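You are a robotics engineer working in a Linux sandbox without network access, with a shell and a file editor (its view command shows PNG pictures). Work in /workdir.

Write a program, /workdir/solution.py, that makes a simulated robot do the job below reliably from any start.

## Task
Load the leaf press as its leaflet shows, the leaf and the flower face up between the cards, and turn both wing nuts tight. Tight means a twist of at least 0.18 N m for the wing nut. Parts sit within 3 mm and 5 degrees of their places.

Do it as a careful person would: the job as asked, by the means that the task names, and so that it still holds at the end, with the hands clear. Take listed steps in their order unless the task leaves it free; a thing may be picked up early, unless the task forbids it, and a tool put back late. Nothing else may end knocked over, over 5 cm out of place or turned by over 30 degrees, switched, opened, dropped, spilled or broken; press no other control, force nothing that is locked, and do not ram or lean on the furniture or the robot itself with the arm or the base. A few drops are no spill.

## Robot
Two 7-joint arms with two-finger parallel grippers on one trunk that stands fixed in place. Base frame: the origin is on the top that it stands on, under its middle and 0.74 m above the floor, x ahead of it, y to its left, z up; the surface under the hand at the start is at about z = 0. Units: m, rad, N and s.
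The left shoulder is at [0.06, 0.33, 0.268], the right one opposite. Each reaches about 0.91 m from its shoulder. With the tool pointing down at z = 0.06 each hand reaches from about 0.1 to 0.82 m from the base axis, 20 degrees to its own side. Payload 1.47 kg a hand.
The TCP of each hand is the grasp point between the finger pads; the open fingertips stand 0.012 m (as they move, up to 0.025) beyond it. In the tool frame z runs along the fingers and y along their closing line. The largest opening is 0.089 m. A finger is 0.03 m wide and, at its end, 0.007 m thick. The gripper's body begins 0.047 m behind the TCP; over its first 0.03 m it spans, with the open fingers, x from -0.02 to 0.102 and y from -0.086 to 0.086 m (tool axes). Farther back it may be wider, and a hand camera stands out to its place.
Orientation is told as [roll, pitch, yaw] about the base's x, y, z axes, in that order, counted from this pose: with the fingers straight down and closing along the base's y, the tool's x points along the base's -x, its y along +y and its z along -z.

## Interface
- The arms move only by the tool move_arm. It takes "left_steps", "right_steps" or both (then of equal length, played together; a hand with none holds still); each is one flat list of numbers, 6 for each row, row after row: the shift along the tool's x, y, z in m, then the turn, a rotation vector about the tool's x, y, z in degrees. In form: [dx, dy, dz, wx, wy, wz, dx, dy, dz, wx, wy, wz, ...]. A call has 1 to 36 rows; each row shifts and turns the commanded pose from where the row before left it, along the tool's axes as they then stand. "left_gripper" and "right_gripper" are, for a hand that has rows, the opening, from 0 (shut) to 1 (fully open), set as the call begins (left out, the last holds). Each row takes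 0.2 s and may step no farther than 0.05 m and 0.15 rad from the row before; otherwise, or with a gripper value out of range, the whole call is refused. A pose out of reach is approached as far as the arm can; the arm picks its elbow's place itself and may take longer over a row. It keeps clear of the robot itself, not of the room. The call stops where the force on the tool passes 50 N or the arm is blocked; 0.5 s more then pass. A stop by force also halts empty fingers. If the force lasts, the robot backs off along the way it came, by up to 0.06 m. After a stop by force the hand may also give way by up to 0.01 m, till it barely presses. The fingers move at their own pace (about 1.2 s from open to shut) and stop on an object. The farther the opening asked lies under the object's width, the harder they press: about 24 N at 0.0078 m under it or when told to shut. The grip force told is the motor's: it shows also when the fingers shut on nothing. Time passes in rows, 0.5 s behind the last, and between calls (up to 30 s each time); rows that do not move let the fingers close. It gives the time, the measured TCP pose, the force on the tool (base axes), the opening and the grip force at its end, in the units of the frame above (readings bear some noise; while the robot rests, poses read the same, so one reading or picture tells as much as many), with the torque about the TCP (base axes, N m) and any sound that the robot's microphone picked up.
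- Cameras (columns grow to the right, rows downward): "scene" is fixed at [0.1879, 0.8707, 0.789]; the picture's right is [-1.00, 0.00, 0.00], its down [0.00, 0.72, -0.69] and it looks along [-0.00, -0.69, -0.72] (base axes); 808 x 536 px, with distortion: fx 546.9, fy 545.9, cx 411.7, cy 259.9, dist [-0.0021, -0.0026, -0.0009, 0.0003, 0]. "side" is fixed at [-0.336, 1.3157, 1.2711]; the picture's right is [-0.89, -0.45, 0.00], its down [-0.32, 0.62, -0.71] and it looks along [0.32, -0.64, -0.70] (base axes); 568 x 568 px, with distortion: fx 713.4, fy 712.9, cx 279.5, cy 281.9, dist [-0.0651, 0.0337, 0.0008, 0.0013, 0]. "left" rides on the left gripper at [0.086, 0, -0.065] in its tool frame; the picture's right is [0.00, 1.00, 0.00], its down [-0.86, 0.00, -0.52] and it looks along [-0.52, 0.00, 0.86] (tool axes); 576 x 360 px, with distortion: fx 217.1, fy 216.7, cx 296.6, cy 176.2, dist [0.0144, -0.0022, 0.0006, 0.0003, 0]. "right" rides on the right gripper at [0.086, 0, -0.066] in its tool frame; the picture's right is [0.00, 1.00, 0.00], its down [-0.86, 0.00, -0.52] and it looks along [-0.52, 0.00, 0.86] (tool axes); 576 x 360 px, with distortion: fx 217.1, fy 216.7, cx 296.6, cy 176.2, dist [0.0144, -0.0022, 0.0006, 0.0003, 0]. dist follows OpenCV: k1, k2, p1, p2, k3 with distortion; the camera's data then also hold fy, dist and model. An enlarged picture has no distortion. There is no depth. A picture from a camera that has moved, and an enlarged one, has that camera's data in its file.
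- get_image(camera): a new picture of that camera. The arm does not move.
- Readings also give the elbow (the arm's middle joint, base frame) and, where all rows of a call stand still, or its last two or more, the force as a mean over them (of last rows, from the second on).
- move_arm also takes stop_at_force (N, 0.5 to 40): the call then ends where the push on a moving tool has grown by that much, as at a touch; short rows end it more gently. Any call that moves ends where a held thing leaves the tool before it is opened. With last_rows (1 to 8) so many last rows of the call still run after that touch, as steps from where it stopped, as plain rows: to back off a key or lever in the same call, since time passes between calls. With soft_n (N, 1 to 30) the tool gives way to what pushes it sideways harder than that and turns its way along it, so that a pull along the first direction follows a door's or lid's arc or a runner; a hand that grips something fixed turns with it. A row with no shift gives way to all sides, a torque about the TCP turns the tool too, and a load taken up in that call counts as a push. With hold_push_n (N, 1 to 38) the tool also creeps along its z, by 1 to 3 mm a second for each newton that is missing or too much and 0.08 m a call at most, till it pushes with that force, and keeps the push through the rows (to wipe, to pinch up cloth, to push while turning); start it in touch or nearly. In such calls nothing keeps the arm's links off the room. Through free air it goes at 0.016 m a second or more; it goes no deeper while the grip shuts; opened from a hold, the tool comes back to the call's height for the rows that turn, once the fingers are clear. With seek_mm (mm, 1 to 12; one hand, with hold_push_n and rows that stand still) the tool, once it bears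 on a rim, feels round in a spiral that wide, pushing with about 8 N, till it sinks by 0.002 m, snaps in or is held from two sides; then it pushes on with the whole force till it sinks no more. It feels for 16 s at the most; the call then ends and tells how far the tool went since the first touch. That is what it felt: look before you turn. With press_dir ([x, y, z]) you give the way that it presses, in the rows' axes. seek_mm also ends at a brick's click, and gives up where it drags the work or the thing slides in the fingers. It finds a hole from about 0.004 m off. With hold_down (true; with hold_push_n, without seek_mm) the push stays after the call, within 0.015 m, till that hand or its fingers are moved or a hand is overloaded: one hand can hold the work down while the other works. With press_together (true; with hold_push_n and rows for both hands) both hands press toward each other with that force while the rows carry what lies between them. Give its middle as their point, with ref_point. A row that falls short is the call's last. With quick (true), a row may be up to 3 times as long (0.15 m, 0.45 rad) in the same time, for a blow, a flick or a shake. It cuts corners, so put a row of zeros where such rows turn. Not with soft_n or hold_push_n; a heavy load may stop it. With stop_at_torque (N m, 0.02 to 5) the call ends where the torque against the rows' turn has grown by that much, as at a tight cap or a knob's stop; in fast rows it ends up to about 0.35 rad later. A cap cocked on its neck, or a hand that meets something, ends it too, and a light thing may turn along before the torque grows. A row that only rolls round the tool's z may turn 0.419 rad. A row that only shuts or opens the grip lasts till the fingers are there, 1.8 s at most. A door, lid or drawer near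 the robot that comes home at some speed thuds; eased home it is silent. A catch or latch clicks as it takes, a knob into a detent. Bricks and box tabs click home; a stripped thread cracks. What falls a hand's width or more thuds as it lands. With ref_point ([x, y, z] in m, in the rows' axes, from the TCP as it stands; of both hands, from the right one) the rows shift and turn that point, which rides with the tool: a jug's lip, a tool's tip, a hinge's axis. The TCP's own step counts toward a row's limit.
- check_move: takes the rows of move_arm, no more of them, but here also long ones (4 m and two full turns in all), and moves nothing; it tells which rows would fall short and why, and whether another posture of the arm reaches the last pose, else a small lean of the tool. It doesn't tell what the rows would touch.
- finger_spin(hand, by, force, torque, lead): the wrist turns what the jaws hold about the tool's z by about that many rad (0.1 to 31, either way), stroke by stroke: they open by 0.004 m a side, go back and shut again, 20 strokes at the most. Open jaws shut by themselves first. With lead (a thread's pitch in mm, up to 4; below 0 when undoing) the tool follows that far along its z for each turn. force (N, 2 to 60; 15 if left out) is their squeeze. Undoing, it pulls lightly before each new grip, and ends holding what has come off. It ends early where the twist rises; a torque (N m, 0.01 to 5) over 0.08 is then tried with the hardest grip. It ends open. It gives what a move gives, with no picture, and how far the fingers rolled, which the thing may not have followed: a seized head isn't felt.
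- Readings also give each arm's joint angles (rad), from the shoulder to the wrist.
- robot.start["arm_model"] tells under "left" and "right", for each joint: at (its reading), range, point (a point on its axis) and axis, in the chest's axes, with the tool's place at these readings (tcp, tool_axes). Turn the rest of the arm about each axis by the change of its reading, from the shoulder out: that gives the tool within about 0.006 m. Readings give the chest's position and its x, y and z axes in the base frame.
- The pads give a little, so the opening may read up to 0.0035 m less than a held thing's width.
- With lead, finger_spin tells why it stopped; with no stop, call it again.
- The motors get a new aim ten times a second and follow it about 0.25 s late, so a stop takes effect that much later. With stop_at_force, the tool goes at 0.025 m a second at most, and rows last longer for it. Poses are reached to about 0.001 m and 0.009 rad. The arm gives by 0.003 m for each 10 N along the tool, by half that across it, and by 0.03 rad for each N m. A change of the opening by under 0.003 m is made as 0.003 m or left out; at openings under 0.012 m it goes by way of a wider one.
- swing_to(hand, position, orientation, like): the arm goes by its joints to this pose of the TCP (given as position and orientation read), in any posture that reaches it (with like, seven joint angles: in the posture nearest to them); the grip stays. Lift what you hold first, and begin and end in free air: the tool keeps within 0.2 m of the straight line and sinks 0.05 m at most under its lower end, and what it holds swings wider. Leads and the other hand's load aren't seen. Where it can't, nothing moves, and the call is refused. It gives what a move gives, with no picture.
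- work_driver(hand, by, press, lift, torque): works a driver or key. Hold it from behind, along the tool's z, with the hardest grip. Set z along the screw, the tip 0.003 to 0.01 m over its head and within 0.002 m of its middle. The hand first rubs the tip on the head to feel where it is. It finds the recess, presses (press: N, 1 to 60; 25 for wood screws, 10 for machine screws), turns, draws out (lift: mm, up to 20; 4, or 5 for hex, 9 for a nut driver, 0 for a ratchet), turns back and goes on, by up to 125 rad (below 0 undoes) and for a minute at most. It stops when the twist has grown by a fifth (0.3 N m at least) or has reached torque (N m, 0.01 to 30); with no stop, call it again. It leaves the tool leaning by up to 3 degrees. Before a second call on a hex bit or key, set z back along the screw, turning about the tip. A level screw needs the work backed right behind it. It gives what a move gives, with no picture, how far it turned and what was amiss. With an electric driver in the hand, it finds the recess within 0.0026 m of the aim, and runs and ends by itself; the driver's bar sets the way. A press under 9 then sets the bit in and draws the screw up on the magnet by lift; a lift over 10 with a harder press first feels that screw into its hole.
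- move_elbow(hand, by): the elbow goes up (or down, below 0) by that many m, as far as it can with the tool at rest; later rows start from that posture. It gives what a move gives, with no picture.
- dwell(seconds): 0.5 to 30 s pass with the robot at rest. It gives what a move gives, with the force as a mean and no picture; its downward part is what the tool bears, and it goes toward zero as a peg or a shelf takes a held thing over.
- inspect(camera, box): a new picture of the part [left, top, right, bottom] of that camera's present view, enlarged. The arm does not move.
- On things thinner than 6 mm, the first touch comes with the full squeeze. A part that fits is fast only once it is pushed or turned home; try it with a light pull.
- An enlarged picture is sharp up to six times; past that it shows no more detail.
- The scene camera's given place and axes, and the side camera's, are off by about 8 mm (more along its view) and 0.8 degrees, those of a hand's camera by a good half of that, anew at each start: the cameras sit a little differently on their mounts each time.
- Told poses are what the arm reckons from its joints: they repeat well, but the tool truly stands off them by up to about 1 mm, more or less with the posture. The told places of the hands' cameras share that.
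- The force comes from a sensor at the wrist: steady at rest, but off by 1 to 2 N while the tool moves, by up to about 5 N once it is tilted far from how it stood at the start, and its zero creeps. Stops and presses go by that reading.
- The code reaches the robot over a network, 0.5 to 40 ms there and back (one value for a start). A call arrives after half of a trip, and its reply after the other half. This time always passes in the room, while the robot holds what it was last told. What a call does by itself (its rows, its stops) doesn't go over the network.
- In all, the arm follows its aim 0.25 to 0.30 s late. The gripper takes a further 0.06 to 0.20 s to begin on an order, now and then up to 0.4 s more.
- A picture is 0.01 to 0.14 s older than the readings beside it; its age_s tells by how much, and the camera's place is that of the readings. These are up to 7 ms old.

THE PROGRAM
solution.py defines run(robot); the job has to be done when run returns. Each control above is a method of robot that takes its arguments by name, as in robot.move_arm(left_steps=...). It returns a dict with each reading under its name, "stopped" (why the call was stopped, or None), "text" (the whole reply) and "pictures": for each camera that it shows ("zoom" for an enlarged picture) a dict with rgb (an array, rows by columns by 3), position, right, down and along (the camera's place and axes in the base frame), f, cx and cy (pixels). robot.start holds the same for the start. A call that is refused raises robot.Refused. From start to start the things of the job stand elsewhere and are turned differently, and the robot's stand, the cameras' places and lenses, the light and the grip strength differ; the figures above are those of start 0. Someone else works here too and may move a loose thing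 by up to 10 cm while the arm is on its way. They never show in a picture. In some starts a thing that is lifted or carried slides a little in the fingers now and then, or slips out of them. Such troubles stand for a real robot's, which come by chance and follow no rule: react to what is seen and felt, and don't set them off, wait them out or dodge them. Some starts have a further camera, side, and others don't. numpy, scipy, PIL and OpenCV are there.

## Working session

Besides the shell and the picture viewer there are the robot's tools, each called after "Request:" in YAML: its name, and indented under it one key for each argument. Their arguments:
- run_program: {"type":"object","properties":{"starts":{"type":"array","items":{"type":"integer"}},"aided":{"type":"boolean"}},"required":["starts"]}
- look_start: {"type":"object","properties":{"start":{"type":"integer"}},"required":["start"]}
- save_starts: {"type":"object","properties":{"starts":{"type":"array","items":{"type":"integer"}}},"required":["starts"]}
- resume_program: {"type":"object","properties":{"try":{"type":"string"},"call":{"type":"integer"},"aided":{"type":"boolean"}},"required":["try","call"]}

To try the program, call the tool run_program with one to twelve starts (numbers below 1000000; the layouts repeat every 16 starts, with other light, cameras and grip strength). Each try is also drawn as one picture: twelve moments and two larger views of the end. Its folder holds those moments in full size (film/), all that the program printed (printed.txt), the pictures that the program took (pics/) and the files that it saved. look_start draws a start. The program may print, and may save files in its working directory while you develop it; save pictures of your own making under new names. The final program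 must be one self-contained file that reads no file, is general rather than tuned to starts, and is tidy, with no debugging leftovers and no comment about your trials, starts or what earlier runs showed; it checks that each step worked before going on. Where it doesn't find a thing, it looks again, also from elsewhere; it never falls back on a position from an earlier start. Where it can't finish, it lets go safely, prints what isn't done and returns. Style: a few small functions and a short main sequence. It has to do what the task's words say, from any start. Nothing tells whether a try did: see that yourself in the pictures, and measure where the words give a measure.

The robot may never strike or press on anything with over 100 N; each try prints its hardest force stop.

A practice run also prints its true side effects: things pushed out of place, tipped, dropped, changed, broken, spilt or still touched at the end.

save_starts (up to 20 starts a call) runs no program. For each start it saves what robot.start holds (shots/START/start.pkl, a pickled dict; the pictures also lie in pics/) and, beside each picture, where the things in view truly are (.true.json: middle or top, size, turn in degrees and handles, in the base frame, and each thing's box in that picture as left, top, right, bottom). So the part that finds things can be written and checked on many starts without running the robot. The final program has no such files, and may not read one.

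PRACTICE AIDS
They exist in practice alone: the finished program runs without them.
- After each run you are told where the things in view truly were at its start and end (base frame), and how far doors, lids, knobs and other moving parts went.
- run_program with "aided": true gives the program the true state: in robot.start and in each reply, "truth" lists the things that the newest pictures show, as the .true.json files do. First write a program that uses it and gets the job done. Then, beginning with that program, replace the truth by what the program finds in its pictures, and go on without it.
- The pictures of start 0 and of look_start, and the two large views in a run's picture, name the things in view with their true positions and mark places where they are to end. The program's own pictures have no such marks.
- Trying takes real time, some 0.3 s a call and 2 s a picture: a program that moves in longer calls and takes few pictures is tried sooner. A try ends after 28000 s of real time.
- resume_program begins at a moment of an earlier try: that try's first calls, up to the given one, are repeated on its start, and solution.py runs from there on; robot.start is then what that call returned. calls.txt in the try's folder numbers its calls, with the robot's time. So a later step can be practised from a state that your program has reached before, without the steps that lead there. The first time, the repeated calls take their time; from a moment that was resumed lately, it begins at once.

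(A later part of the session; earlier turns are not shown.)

```bash
cd /workdir; ls; ls dev dev/src; cat dev/mk.sh; wc -l dev/src/*.py; cat dev/src/a_base.py
```

```text
dev
pics
runs
shots
solution.py
start0
dev:
a.png
b.png
case.txt
dat.py
dl.sh
ed.py
lay.py
layouts.png
lg.sh
lib0.py
lib1.py
m0.png
m1.png
m2.png
m3.png
mk.sh
mont.py
mounts.pkl
off.py
pr.sh
rows.pkl
src
src_030
t1.py
t10.py
t11.py
t12.py
t13.py
t14.py
t15.py
t16.py
t17.py
t18.py
t2.py
t20.py
t21.py
t22.py
t23.py
t3.py
t4.py
t5.py
t6.py
t7.py
t8.py
t9.py
vis.py

dev/src:
a_base.py
b_vision.py
c_arm.py
d_job.py
e_nuts.py
f_main.py
m_drop.py
m_nuts.py
m_t.py
z_debug.py
#!/bin/bash
cd /workdir/dev/src; cat a_base.py b_vision.py c_arm.py d_job.py $(ls e_nuts.py 2>/dev/null) ${1:-f_main.py} z_debug.py > /workdir/solution.py; python -m pyflakes /workdir/solution.py 2>/dev/null; python -c "import ast;ast.parse(open('/workdir/solution.py').read())"
  134 dev/src/a_base.py
  348 dev/src/b_vision.py
  174 dev/src/c_arm.py
  480 dev/src/d_job.py
  199 dev/src/e_nuts.py
   29 dev/src/f_main.py
   45 dev/src/m_drop.py
   19 dev/src/m_nuts.py
   30 dev/src/m_t.py
   29 dev/src/z_debug.py
 1487 total
"""Load the leaf press (card, leaf, card, flower, card, top board) and turn both wing nuts tight.

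Everything is found with the hand cameras. Poses are 4 x 4 matrices in the base frame. A slab's frame lies
in the middle of its top face with x along it; a nut's lies in its bottom face with x along its wings.
"""
from collections import Counter
from contextlib import suppress
from copy import copy
from dataclasses import dataclass
from itertools import product

import cv2
import numpy as np
from numpy.linalg import inv, norm
from scipy.optimize import least_squares, minimize
from scipy.spatial.transform import Rotation

PI = np.pi
ORDER = ("card", "leaf", "card", "flower", "card", "board")
SIZE = {"base": (0.21, 0.072, 0.015), "board": (0.2, 0.056, 0.012), "card": (0.2, 0.056, 0.004),
        "leaf": (0.2, 0.056, 0.003), "flower": (0.2, 0.056, 0.003)}
# brightness and warmth of colour against the table's, as tones() gives them; the base and the board are one wood
TONES = {"card": (0.22, 0.14), "base": (0.5, 0.055), "leaf": (0.75, -0.23), "flower": (0.55, -0.6),
         "table": (0, 0.01), "rest": (0.2, -0.03), "grey": (0, -0.25), "white": (0.9, -0.33), "blue": (-0.1, -0.6)}
SLAB_VIEW = (0.26, 0.12)
REST_TOP = 0.014
STUD_X, STUD_TOP, STUD_TIP_RADIUS, HOLE_RADIUS = 0.086, 0.054, 0.002, 0.0039
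HUB_RADIUS, HUB_HEIGHT, NUT_HEIGHT, NUT_SPAN, WING_THICKNESS = 0.007, 0.009, 0.018, 0.033, 0.003
WING_OUTLINE = np.array([(6.5, 2.8), (13, 5), (16.5, 11.3), (16, 15.8), (12.7, 17.8), (9.5, 16.2), (5.8, 9.3)]) / 1000
NUT_BLOCK = (0.034, 0.034)
FULL_OPENING, GRIP_DEPTH = 0.089, 0.0068
LANE_X = 0.29  # between the arms' columns and the leaflet a hand can turn with its load
CARRY_HEIGHT, NUT_CARRY_HEIGHT, LOOK_HEIGHT, SURVEY_HEIGHT = 0.086, 0.11, 0.15, 0.33
PITCH, TIGHT_TWIST, LEAST_TWIST = 0.001, 0.32, 0.23
TRIES = 12


class Mishap(Exception):
    """A step did not go as expected; look again and retry."""


class Unfinished(Exception):
    """The job cannot be finished."""


@dataclass(eq=False)
class Thing:
    kind: str
    pose: np.ndarray


# ---------------------------------------------------------------- geometry

def wrap(angle):
    return (angle + PI) % (2 * PI) - PI


def rigid(shift=(0, 0, 0), turn=(0, 0, 0)):
    pose = np.eye(4)
    pose[:3, :3], pose[:3, 3] = Rotation.from_rotvec(turn).as_matrix(), shift
    return pose


def flat(x, y, z, yaw=0.0):
    return rigid((x, y, z), (0, 0, yaw))


def yaw_of(pose):
    return np.arctan2(pose[1, 0], pose[0, 0])


def apply(pose, points):
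    return np.asarray(points) @ pose[:3, :3].T + pose[:3, 3]


def apart(a, b):
    """Distance between two poses, seen from above."""
    return norm(a[:2, 3] - b[:2, 3])


def facing(pose, direction):
    """The pose, turned end for end if need be so that its x points rather along the direction."""
    return pose if pose[:3, 0] @ direction >= 0 else pose @ flat(0, 0, 0, PI)


def hand(x, y, z, azimuth=0.0, lean=0.0):
    """A hand pointing down with its camera toward the azimuth; leaning raises the camera."""
    return flat(x, y, z, azimuth) @ rigid(turn=(PI, 0, 0)) @ rigid(turn=(0, lean, 0))


def split(pose):
    """A hand's pose as x, y, z, azimuth and its tilt about and across the azimuth."""
    axis = np.cross((0, 0, -1), pose[:3, 2])
    tilt = axis * np.arctan2(norm(axis), -pose[2, 2]) / max(norm(axis), 1e-12)
    azimuth = yaw_of(rigid(turn=-tilt) @ pose)
    return np.r_[pose[:3, 3], azimuth, apply(flat(0, 0, 0, -azimuth), tilt)[:2]]


def join(q):
    return flat(*q[:4]) @ rigid(turn=(q[4], q[5], 0)) @ hand(0, 0, 0)


def between(waypoints, step, turn):
    """Poses along the waypoints (as from split), at most a step and a turn apart."""
    poses = []
    for a, b in zip(waypoints, waypoints[1:]):
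        count = int(np.ceil(max(norm((b - a)[:3]) / step, norm((b - a)[3:]) / turn)))
        poses += [join(a + (b - a) * (i + 1) / count) for i in range(count)]
    return poses


def nut_middle(pose):
    return apply(pose, (0, 0, HUB_RADIUS))


def fingertip(opening):
    """How far the fingertips stand beyond the TCP."""
    return np.interp(opening, (0, 0.014, 0.033, 0.056, 0.07, 0.089), (0.0244, 0.0253, 0.0245, 0.0218, 0.0187, 0.012))


def hand_points(opening):
    """Points that fill the fingers, knuckles, body, camera and wrist, in the tool frame."""
    gap, tip, knuckle = opening / 2, fingertip(opening), 0.055 + 0.35 * opening
    boxes = [((-0.015, 0.015), (gap, gap + 0.007), (tip - 0.007, tip)),
             ((-0.015, 0.015), (gap, gap + 0.015), (-0.02, tip - 0.007)),
             ((-0.015, 0.015), (0, knuckle), (-0.08, -0.04)),
             ((-0.037, 0.037), (0, 0.052), (-0.185, -0.047)),
             ((0.03, 0.108), (0, 0.022), (-0.1, -0.06)),
             ((-0.057, -0.035), (0, 0.025), (-0.12, -0.082)),
             ((-0.05, 0.05), (0, 0.05), (-0.3, -0.185))]
    half = np.vstack([list(product(*[np.linspace(*span, 3) for span in box])) for box in boxes])
    return np.vstack([half, half * (1, -1, 1)])
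```

```bash
cd /workdir; cat dev/src/b_vision.py
```

```text
# ---------------------------------------------------------------- vision

def camera_pose(picture):
    pose = np.eye(4)
    pose[:3] = np.column_stack([picture[key] for key in ("right", "down", "along", "position")])
    return pose


def tones(colours):
    """Brightness and warmth of colours, both logarithmic."""
    return np.log(colours + 10) @ np.float32([(1 / 3, 1), (1 / 3, 0), (1 / 3, -1)])


class View:
    """An undistorted picture from a hand camera, with the hand's pose."""

    def __init__(self, picture, arm):
        self.rgb = picture["rgb"].astype(np.float32)
        self.focal, self.centre = picture["f"], np.array([picture["cx"], picture["cy"]])
        self.arm, self.tool = arm, arm.pose()

    @property
    def camera(self):
        return self.tool @ self.arm.mount

    def colours(self, points):
        """The colours at a grid of points, NaN outside the picture."""
        seen = apply(inv(self.camera), points)
        pixels = self.focal * seen[..., :2] / np.maximum(seen[..., 2:], 1e-3) + self.centre
        return cv2.remap(self.rgb, pixels.astype(np.float32), None, cv2.INTER_LINEAR, borderValue=(np.nan,) * 3)

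    def patch(self, pose, xs, ys):
        """The pose's x-y plane as seen from straight above."""
        x, y = np.meshgrid(xs, ys, indexing="ij")
        return self.colours(apply(pose, np.dstack([x, y, 0 * x])))

    def shadings(self, kind):
        """The view itself and, for a card, one shaded by warmth of colour, where it outshines all it may lie on."""
        yield self
        if kind == "card":
            warmth = tones(self.rgb)[..., 1] - self.arm.table_tone[1]
            warm = copy(self)
            warm.rgb = np.dstack([110 * np.exp(2 * np.clip(warmth, -0.05, 0.18))] * 3)
            yield warm

    def onto(self, points, height):
        """Where the lines of sight through the points meet a level."""
        eye = self.camera[:3, 3]
        rays = np.asarray(points) - eye
        return eye + rays * (height - eye[2]) / rays[..., 2:]


def inflow(patch, soft):
    """Summed over a shape, this tells along how much of its outline it is brighter than its surroundings."""
    level = np.log(patch.sum(-1) + 30)
    seen = np.isfinite(level).astype(np.float32)
    level = cv2.GaussianBlur(np.nan_to_num(level), None, 1.4) / (cv2.GaussianBlur(seen, None, 1.4) + 1e-6)
    gx, gy = np.gradient(level) * seen
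    size = np.sqrt(gx * gx + gy * gy + soft * soft)
    return -np.gradient(gx / size, axis=0) - np.gradient(gy / size, axis=1)


def summed(flow, inside):
    """The flow summed over a shape at every place; inside is the depth within the shape in pixels."""
    return cv2.filter2D(flow, -1, np.clip(inside + 0.5, 0, 1).astype(np.float32), borderType=cv2.BORDER_CONSTANT)


def outlines(view, size, around, reach, least):
    """(score, pose) of the bright rectangles of this size near a place, best first."""
    cell = 0.0025
    axis = np.arange(-reach - 0.12, reach + 0.12, cell)
    flow = inflow(view.patch(flat(*around), axis, axis), 0.025)
    x, y = np.mgrid[-46:47, -46:47]
    yaws = np.arange(0, PI, PI / 60)
    scores = np.array([summed(flow, np.minimum(size[0] / 2 / cell - abs(x * np.cos(a) + y * np.sin(a)),
                                               size[1] / 2 / cell - abs(y * np.cos(a) - x * np.sin(a))))
                       for a in yaws]) * cell / (2 * size[0] + 2 * size[1])
    best = scores.max(0)
    peaks = np.argwhere((best > least) & (best == cv2.dilate(best, np.ones((17, 17)))))
    found = [(best[i, j], flat(*around) @ flat(axis[i], axis[j], 0, yaws[scores[:, i, j].argmax()]))
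             for i, j in peaks if max(abs(axis[i]), abs(axis[j])) <= reach]
    return sorted(found, key=lambda item: -item[0])


def classify(view, pose):
    """A slab's kind by its face, and its pose with x toward the leaf's tip or the flower's head."""
    xs = np.linspace(-0.07, 0.07, 57)
    face = view.patch(pose, xs, np.linspace(-0.022, 0.022, 23))
    if np.isnan(face).mean() > 0.4:
        return Thing("unknown", pose)
    rim = face[:, [0, 1, -2, -1]]
    seen = tones(rim[np.isfinite(rim).all(2)]) - view.arm.table_tone
    votes = norm((seen[:, None] - np.array(list(TONES.values()))) * (1, 4), axis=2).argmin(1)
    kind = list(TONES)[np.bincount(votes).argmax()]
    if kind not in SIZE or np.bincount(votes).max() < 0.6 * len(votes):
        return Thing("unknown", pose)
    rim, middle = np.nanmedian(rim, (0, 1)), np.nanmedian(face[:, 9:14], (0, 1))
    if kind == "base" and middle.sum() < 0.86 * rim.sum():
        kind = "board"
    if kind == "leaf" and middle[1] < middle[0]:
        kind = "unknown"
    ink = (norm(face - rim, axis=2) > 0.25 * rim.mean()).mean(1)
    return Thing(kind, pose if ink @ xs >= 0 else pose @ flat(0, 0, 0, PI))


def covers(thing, pose, margin):
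    """Whether the pose's middle lies over the slab."""
    return bool(np.all(abs(apply(inv(thing.pose), pose[:3, 3])[:2]) < np.array(SIZE[thing.kind][:2]) / 2 + margin))


def table_tone(views):
    xs, ys = np.linspace(0.15, 0.45, 40), np.linspace(-0.3, 0.3, 80)
    return np.nanmedian([tones(view.patch(flat(0, view.tool[1, 3], 0), xs, ys)) for view in views], (0, 1, 2))


def find_slabs(views, kind, heights, least):
    """Slabs of this kind's size at these heights in pictures taken from high up, the clearest first."""
    found = []
    for view, height in product(views, heights):
        for shading in view.shadings(kind):
            for score, pose in outlines(shading, SIZE[kind], (0.3, view.tool[1, 3], height), 0.3, least):
                thing = classify(view, pose)
                if thing.kind != "unknown":
                    found.append((score - 0.05 * abs(pose[1, 3] - view.tool[1, 3]) - height, thing))
    slabs = []
    for _, thing in sorted(found, key=lambda item: -item[0]):
        if not any(other.kind == thing.kind and covers(other, thing.pose, 0.005)
                   and abs(other.pose[:3, 0] @ thing.pose[:3, 0]) > 0.97 for other in slabs):
            slabs.append(thing); thing.score = _
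    return slabs


def edge_rays(view, pose, size, reach, bright):
    """Lines of sight (camera frame) to the edges near a slab's outline, each with the side (nx, ny, distance)
    that it belongs to, and the number of places searched. Sides whose flank faces the camera are left out."""
    eye = apply(inv(pose), view.camera[:3, 3])
    offsets = np.arange(-reach, reach + 1e-6, 0.0002)
    rays, sides, searched = [np.zeros((0, 3))], [], 0
    for axis, sign in product((0, 1), (1, -1)):
        half = size[axis] / 2
        if sign * eye[axis] > half + 0.1 * eye[2]:
            continue
        points = np.zeros((40 if axis else 16, len(offsets), 3))
        points[..., axis] = sign * (half + offsets)
        points[..., 1 - axis] = np.linspace(-1, 1, len(points))[:, None] * (size[1 - axis] / 2 - 0.004)
        slope = np.gradient(cv2.GaussianBlur(view.colours(apply(pose, points)), (9, 1), 1.5), axis=1)
        slope = -slope.sum(2) if bright else abs(slope).sum(2)
        seen = ~np.isnan(slope).any(1)
        slope, points = slope[seen], points[seen]
        peak, top = slope.argmax(1), slope.max(1)
        weight = np.maximum(slope - top[:, None] / 2, 0) * (abs(np.arange(len(offsets)) - peak[:, None]) < 8)
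        good = (top > 1.5) & (peak > 1) & (peak < len(offsets) - 2)
        hits = (points * weight[..., None]).sum(1)[good] / weight.sum(1)[good, None]
        rays.append(apply(inv(view.camera) @ pose, hits))
        sides += [(sign * (axis == 0), sign * (axis == 1), half)] * len(hits)
        searched += seen.sum()
    return np.vstack(rays), np.array(sides).reshape(-1, 3), searched


def misfit(camera, pose, rays, sides):
    """How far, in mm, each line of sight passes from its side of the slab."""
    camera = inv(pose) @ camera
    rays = rays @ camera[:3, :3].T
    hits = camera[:2, 3] - rays[:, :2] * camera[2, 3] / rays[:, 2:]
    return ((hits * sides[:, :2]).sum(1) - sides[:, 2]) * 1000


def nudged(pose, change):
    """The pose shifted by three numbers in mm and turned by three in hundredths of a radian."""
    return pose @ rigid(change[:3] / 1000, change[3:] / 100)


def fit_slab(view, pose, size, free, reaches, bright=True):
    """Fit a slab's outline to the picture's edges. Gives the share of the outline that matches, and the pose."""
    free = np.array(free)
    for reach in reaches:
        rays, sides, searched = edge_rays(view, pose, size, reach, bright)
        result = least_squares(lambda x: np.r_[misfit(view.camera, nudged(pose, x * free), rays, sides), x / 30],
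                               np.zeros(6), loss="cauchy", f_scale=reach * 150, max_nfev=30)
        pose = nudged(pose, result.x * free)
    return (abs(result.fun[:-6]) < 0.6).sum() / max(searched, 40), pose


def slab_outline(kind):
    """Points all over a slab's underside."""
    return np.array(list(product(np.linspace(-0.5, 0.5, 15), (-0.5, 0, 0.5), (-1,)))) * SIZE[kind]


def lying_fits(view, thing):
    """(match, pose) for a slab about where it is thought to lie, from ever steeper first guesses."""
    length, width, _ = SIZE[thing.kind]
    for roll in (0, 0.3, 0.65, 0.95):
        for shading in view.shadings(thing.kind):
            for _, rough in outlines(shading, (length, width * np.cos(roll)), thing.pose[:3, 3], 0.04, 0.45)[:2]:
                for side, pitch in product((1, -1) if roll else (1,), (0, 0.15, -0.15)):
                    pose = facing(rough, thing.pose[:3, 0]) @ rigid(turn=(side * roll, pitch, 0))
                    match, pose = fit_slab(shading, pose, (length, width), [1] * 6, (0.012, 0.006, 0.003, 0.002))
                    if pose[2, 2] > np.cos(0.04):
                        match, pose = fit_slab(shading, flat(*pose[:3, 3], yaw_of(pose)), (length, width),
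                                               (1, 1, 1, 0, 1, 1), (0.003, 0.002))
                    if (-0.006 < apply(pose, slab_outline(thing.kind))[:, 2].min() < STUD_TOP + 0.005
                            and classify(view, pose).kind == thing.kind):
                        yield match, pose


def fit_lying(view, thing):
    """The exact pose of a slab that lies, perhaps aslant, about where it is thought to; None if there is none."""
    best, found = 0.7, None
    for match, pose in lying_fits(view, thing):
        if match > best:
            best, found = match, pose
        if match > 0.92:
            break
    log('lying',thing.kind,best,*(() if found is None else (found[:3,3],np.degrees(yaw_of(found)),np.degrees(found[2,:2]))))
    return found


def find_disc(view, pose, radius, reach, hole=False):
    """The middle of a bright disc, or of a hole, near the pose and in its plane; None if there is none."""
    cell = 0.0001
    axis = np.arange(-reach - radius - 0.001, reach + radius + 0.001, cell)
    patch = view.patch(pose, axis, axis)
    flow = inflow(abs(patch - np.nanmedian(patch, (0, 1))) if hole else patch, 0.015)
    x, y = np.mgrid[-41:42, -41:42]
    score = summed(flow, radius / cell - np.hypot(x, y)) * cell / (2 * PI * radius)
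    i, j = np.unravel_index(score.argmax(), score.shape)
    log('hole' if hole else 'stud',score[i,j],round(axis[i]*1e3,1),round(axis[j]*1e3,1))
    return apply(pose, (axis[i], axis[j], 0)) if score[i, j] > (0.45 if hole else 0.6) else None


def solve_mount(views, slab):
    """The camera's true place on its hand, from several views of a slab that lies flat at a known height."""
    seen, size = [], SIZE[slab.kind]
    for view in views:
        found = [item for rise in np.linspace(-0.016, 0.016, 5)
                 for item in outlines(view, size, slab.pose[:3, 3] + (0, 0, rise), 0.035, 0.6)]
        if not found:
            raise Mishap("the card is not where it was")
        rough = facing(max(found, key=lambda item: item[0])[1], slab.pose[:3, 0])
        _, pose = fit_slab(view, rough, size, [1] * 6, (0.008, 0.004, 0.002))
        seen.append((view.camera, *edge_rays(view, pose, size, 0.002, True)[:2]))

    def errors(x):
        pose = slab.pose @ flat(x[6] / 1000, x[7] / 1000, 0, x[8] / 100)
        return np.concatenate([misfit(nudged(camera, x[:6]), pose, *edges) for camera, *edges in seen] + [x / 20])

    result = least_squares(errors, np.zeros(9), loss="cauchy", f_scale=0.5)
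    log('mount',result.x,np.percentile(abs(result.fun),[50,85]),len(seen))
    if np.percentile(abs(result.fun), 85) > 0.7:
        raise Mishap("the views of the card do not agree")
    return nudged(views[0].arm.mount, result.x[:6])


def find_leaflets(views):
    """Points along the front foot of the white leaflets that stand at the back of the table."""
    xs, ys, points = np.arange(0.3, 0.56, 0.004), np.arange(-0.14, 0.141, 0.004), []
    for view in views:
        patch = view.patch(flat(0, view.tool[1, 3], 0), xs, ys).min(2)
        table = np.nanmedian(view.rgb.min(2))
        white = cv2.morphologyEx((patch > 2.2 * table).astype(np.uint8), cv2.MORPH_OPEN, np.ones((2, 9)))
        _, labels = cv2.connectedComponents(white | np.isnan(patch) | (xs[:, None] > 0.55))
        standing = (labels == labels[-1, 0]) & (white > 0)
        points += [(xs[column.argmax()], view.tool[1, 3] + y) for column, y in zip(standing.T, ys) if column.any()]
    return np.array(points + [(0.53, y) for y in np.arange(-0.4, 0.41, 0.02)])


def brassiness(patch):
    """By how much each place is yellower than the wood around."""
    yellow = (patch[..., 1] - patch[..., 2]) / (patch[..., 1] + patch[..., 2] + 20)
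    return np.nan_to_num(yellow - np.nanmedian(yellow))


def find_nuts(views, press, press_top):
    """Small brass things in pictures taken from high up, on the table or on the press."""
    axis, found = np.arange(-0.3, 0.3, 0.0015), []
    for view in views:
        middle = flat(0.3, view.tool[1, 3], HUB_RADIUS)
        patch = view.patch(middle, axis, axis)
        brass = (brassiness(patch) > 0.16) & (patch[..., 0] > 1.2 * np.nanmedian(patch[..., 0]))
        blobs = cv2.morphologyEx(brass.astype(np.uint8), cv2.MORPH_CLOSE, np.ones((3, 3)))
        _, _, stats, centres = cv2.connectedComponentsWithStats(blobs)
        for (*_, wide, high, area), (j, i) in zip(stats[1:], centres[1:]):
            if 25 < area < 230 and 10 < max(wide, high) < 32:
                point = apply(middle, (axis[int(i)], axis[int(j)], 0))
                raised = flat(*view.onto(point, press_top + HUB_RADIUS)[:2], press_top)
                found.append((abs(axis[int(j)]), raised if covers(press, raised, 0) else flat(*point[:2], 0)))
    nuts = []
    for _, pose in sorted(found, key=lambda item: item[0]):
        if all(apart(pose, nut.pose) > 0.022 for nut in nuts):
            nuts.append(Thing("nut", pose))
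    return nuts


def nut_pieces():
    """The nut as three convex sets of points: the hub and the two wings."""
    turns = np.linspace(0, 2 * PI, 20, endpoint=False)
    hub = [(HUB_RADIUS * np.cos(a), HUB_RADIUS * np.sin(a), z) for a in turns for z in (0, HUB_HEIGHT)]
    wing = np.array([(r, y * WING_THICKNESS / 2, z) for r, z in WING_OUTLINE for y in (-1, 1)])
    return np.array(hub), wing, wing * (-1, 1, 1)


def bridged(mask):
    """The mask with narrow gaps, such as gleams leave, filled in."""
    return cv2.morphologyEx(mask, cv2.MORPH_CLOSE, cv2.getStructuringElement(cv2.MORPH_ELLIPSE, (13, 13)))


def match_nut(view, place, levels, margin):
    """(error, pose) of nuts, upright or on their sides on the levels, fitted to the brass nearest to a place."""
    cell = 0.0003
    axis = np.arange(-0.045, 0.045, cell)
    brass = (brassiness(view.patch(flat(*place), axis, axis)) > margin).astype(np.uint8)
    shapes, _ = cv2.findContours(bridged(cv2.morphologyEx(brass, cv2.MORPH_OPEN, np.ones((3, 3)))),
                                 cv2.RETR_EXTERNAL, cv2.CHAIN_APPROX_NONE)
    shapes = [shape for shape in shapes if cv2.contourArea(shape) * cell ** 2 > 90e-6]
    if not shapes:
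        return
    shape = min(shapes, key=lambda shape: norm(shape.mean((0, 1)) - len(axis) / 2))
    mask = cv2.drawContours(np.zeros(brass.shape, np.float32), [shape], 0, 1, cv2.FILLED)
    mask, spots, pieces = cv2.GaussianBlur(mask, None, 1.5), axis[np.argwhere(mask)], nut_pieces()
    span = np.linalg.eigh(np.cov(spots.T))[1][:, 1]

    def mismatch(pose):
        drawn = np.zeros(mask.shape, np.uint8)
        for piece in pieces:
            pixels = (view.onto(apply(pose, piece), place[2])[:, 1::-1] - place[1::-1] - axis[0]) / cell
            cv2.fillConvexPoly(drawn, cv2.convexHull(np.round(pixels * 16).astype(np.int32)), 1, shift=4)
        return ((cv2.GaussianBlur(bridged(drawn).astype(np.float32), None, 1.5) - mask) ** 2).sum() / mask.sum()

    for level, tip in product(levels, (0, PI / 2, -PI / 2)):
        middle = flat(*view.onto(place + (*spots.mean(0), 0), level + HUB_RADIUS), np.arctan2(span[1], span[0]))
        body = rigid(turn=(tip, 0, 0)) @ flat(0, 0, -HUB_RADIUS)

        def placed(x):
            return middle @ flat(x[0] / 1000, x[1] / 1000, 0, x[2] / 20) @ body

        result = minimize(lambda x: mismatch(placed(x)), np.zeros(3), method="Nelder-Mead",
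                          options={"initial_simplex": np.vstack([np.zeros(3), np.eye(3)]), "xatol": 0.05, "fatol": 1e-3})
        yield result.fun, placed(result.x)


def fit_nut(view, place, levels):
    """The exact pose of a nut near a place, from its outline."""
    error, pose = min([fit for margin in (0.11, 0.06) for fit in match_nut(view, place, levels, margin)],
                      key=lambda item: item[0], default=(1, None))
    log('nut',error,*((pose[:3,3],np.degrees(yaw_of(pose)),pose[:3,2]) if error<1 else ()))
    if error > 0.3:
        raise Mishap("the nut is not where it was")
    return pose
```

```bash
cd /workdir; cat dev/src/c_arm.py
```

```text
# ---------------------------------------------------------------- arms

class Arm:
    """One arm with its hand camera. It keeps track of the commanded pose, so that goals can be given as poses."""

    def __init__(self, robot, side):
        self.robot, self.side, self.state = robot, side, robot.start
        self.sign = 1 if side == "left" else -1
        self.foot = np.array(robot.start["arm_model"][side]["point"][0][:2])
        self.lens = robot.start["pictures"][side]
        self.aim = self.pose()
        self.mount = inv(self.aim) @ camera_pose(self.lens)
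        self.lane_span = (-0.6, 0.6)
        self.calibrated = self.parked = False
        self.table_tone = None
        self.taken_from, self.idle_moment = None, 0.0

    def read(self, name):
        return self.state[f"{self.side}_{name}"]

    def pose(self):
        turn = Rotation.from_euler("xyz", self.read("orientation")).as_rotvec()
        return rigid(self.read("position"), turn) @ np.diag([-1.0, 1, -1, 1])

    def bearing(self, point):
        return np.arctan2(point[1] - self.foot[1], point[0] - self.foot[0])

    def radius(self, pose):
        return norm(pose[:2, 3] - self.foot)

    def twist(self, pose):
        """About how far the wrist is turned from the middle of its range at this pose."""
        q = split(pose)
        return wrap(q[3] - self.bearing(q))

    def unwound(self, pose, twist=0.0):
        """The pose as from split, with the azimuth counted the way the wrist turns."""
        q = split(pose)
        q[3] = self.bearing(q) + twist + wrap(self.twist(pose) - twist)
        return q

    def here(self):
        return self.unwound(self.aim, self.sign * self.read("joint angles")[6])

    def rows(self, poses):
        steps = [inv(a) @ b for a, b in zip([self.aim] + poses, poses)]
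        return [float(value) for step in steps
                for value in (*step[:3, 3], *Rotation.from_matrix(step[:3, :3]).as_rotvec(degrees=True))]

    def error(self, pose):
        error = split(pose) - split(self.pose())
        error[3] = wrap(error[3])
        return error

    def resync(self, slack=1.0):
        """Bring the tracked pose within the arm's accuracy of the measured one."""
        limit = slack * np.array([0.00055] * 3 + [0.006] * 3)
        self.aim = join(split(self.pose()) + np.clip(self.error(self.aim), -limit, limit))

    def follow(self, poses, **options):
        """Move along the poses. True if a stop asked for in the options ended the move early."""
        self.parked = False
        for first in range(0, len(poses), 36):
            part = poses[first:first + 36]
            self.state = self.robot.move_arm(**{f"{self.side}_steps": self.rows(part)}, **options)
            self.aim = part[-1]
            self.resync()
            stopped = self.state["stopped"] or ""
            note(self, options)
            if "asked" in stopped:
                return True
            if stopped or "out of reach" in self.state["text"]:
                raise Mishap(f"the {self.side} arm stopped short: {stopped or 'out of reach'}")
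        return False

    def go(self, goal):
        self.follow(between([self.here(), self.unwound(goal)], 0.035, 0.13) + [goal] * 2)

    def settle(self, goal):
        """Go to the goal as exactly as the arm can."""
        for _ in range(4):
            self.go(goal)
            error = abs(self.error(goal))
            if error[:3].max() < 0.0006 and error[3] < 0.005:
                break
            self.resync(0.6)

    def feel(self, shift, force=5.0, step=0.0015):
        """Shift the hand slowly, stopping at a touch. Gives the distance that is left."""
        start, goal = self.here(), rigid(shift) @ self.aim
        touched = self.follow(between([start, start + (*shift, 0, 0, 0)], step, 0.1), stop_at_force=force)
        return max(self.error(goal)[:3] @ shift / norm(shift), 0.0) if touched else 0.0

    def rise(self, by):
        self.go(flat(0, 0, by) @ self.aim)

    def yielding(self):
        """The commanded pose, shifted to give way to the sideways force."""
        return flat(*0.00012 * np.array(self.read("contact_force")[:2]), 0) @ self.aim

    def ease(self):
        """Take the push off what the hand bears on."""
        for _ in range(6):
            if self.read("contact_force")[2] > 3.5:
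                self.follow([flat(0, 0, 0.0024) @ self.yielding()] * 2)

    def grip(self, opening):
        self.idle_moment = self.read("moment")[2]
        self.follow([self.aim], **{f"{self.side}_gripper": float(min(opening / FULL_OPENING, 1))})

    def holds(self):
        return self.read("gripper_force") > 4 and self.read("grip_width") > 0.0008

    def route(self, goal, height):
        """Waypoints to the goal at a safe height; long ways and wide turns lead along the lane."""
        start, end = self.here(), self.unwound(goal)
        up, over = start.copy(), end.copy()
        up[2], over[2] = max(start[2], min(height, LOOK_HEIGHT)), max(end[2], height)
        if norm((end - start)[:2]) < 0.1 and norm((end - start)[3:]) < 0.45:
            return [start, up, over, end]
        level = np.r_[up[:4], end[4:] * (norm(end[4:]) < 0.6)]
        lane = [np.r_[LANE_X, np.clip(q[1], *self.lane_span), q[2:4], level[4:]] for q in (up, over)]
        for q in lane:
            q[3] = np.clip(q[3], self.bearing(q) - 2.7, self.bearing(q) + 2.7)
        return [start, up, level, *lane, over, end]

    def reaches(self, goal):
        poses = between(self.route(goal, LOOK_HEIGHT), 0.15, 0.6)[-36:] or [goal]
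        try:
            return "fall short" not in self.robot.check_move(**{f"{self.side}_steps": self.rows(poses)})["text"]
        except self.robot.Refused:
            return False

    def travel(self, goal, height=LOOK_HEIGHT):
        self.follow(between(self.route(goal, height)[:-1], 0.035, 0.13))
        if abs(self.read("joint angles")[2]) > 0.35 and self.aim[2, 3] > 0.12 and not self.holds():
            self.straighten()
        self.go(goal)

    def straighten(self):
        """Bring the elbow back over the line from the arm's column to the hand."""
        joints, q = self.read("joint angles"), self.here()
        like = [-self.sign * self.bearing(q), 0, 0, joints[3], 0, joints[5], self.sign * (q[3] - self.bearing(q))]
        try:
            self.state = self.robot.swing_to(hand=self.side, position=self.read("position"),
                                             orientation=self.read("orientation"), like=[float(a) for a in like])
        except self.robot.Refused:
            return
        self.aim = self.pose()

    def retreat(self):
        """Lift the hand clear and bring it to the lane, from wherever it was stopped."""
        with suppress(Mishap):
            self.rise(max(LOOK_HEIGHT - self.aim[2, 3], 0))
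        if self.aim[2, 3] > 0.1:
            self.go(flat(LANE_X - self.aim[0, 3], 0, 0) @ self.aim)

    def park(self):
        if not self.parked:
            self.travel(hand(0.285, self.sign * 0.72, SURVEY_HEIGHT + 0.02, self.sign), SURVEY_HEIGHT)
            self.parked = True

    def look(self, pose=None, size=None):
        """The camera's whole view, or an enlarged one of a rectangle of this size about a pose."""
        frame = np.array(self.lens["rgb"].shape[1::-1])
        box = np.r_[0, 0, frame]
        if pose is not None:
            corners = np.array(list(product((-0.5, 0.5), (-0.5, 0.5), (0,)))) * (*size, 0)
            seen = apply(inv(self.pose() @ self.mount) @ pose, corners)
            pixels = self.lens["f"] * seen[:, :2] / seen[:, 2:] + (self.lens["cx"], self.lens["cy"])
            half = frame / 2 * np.clip((np.ptp(pixels, axis=0) / frame).max(), 1 / 6, 1)
            middle = np.clip((pixels.min(0) + pixels.max(0)) / 2, half, frame - half)
            box = np.r_[middle - half, middle + half]
        return keep(View(self.robot.inspect(camera=self.side, box=[int(value) for value in box])["pictures"]["zoom"], self))
```

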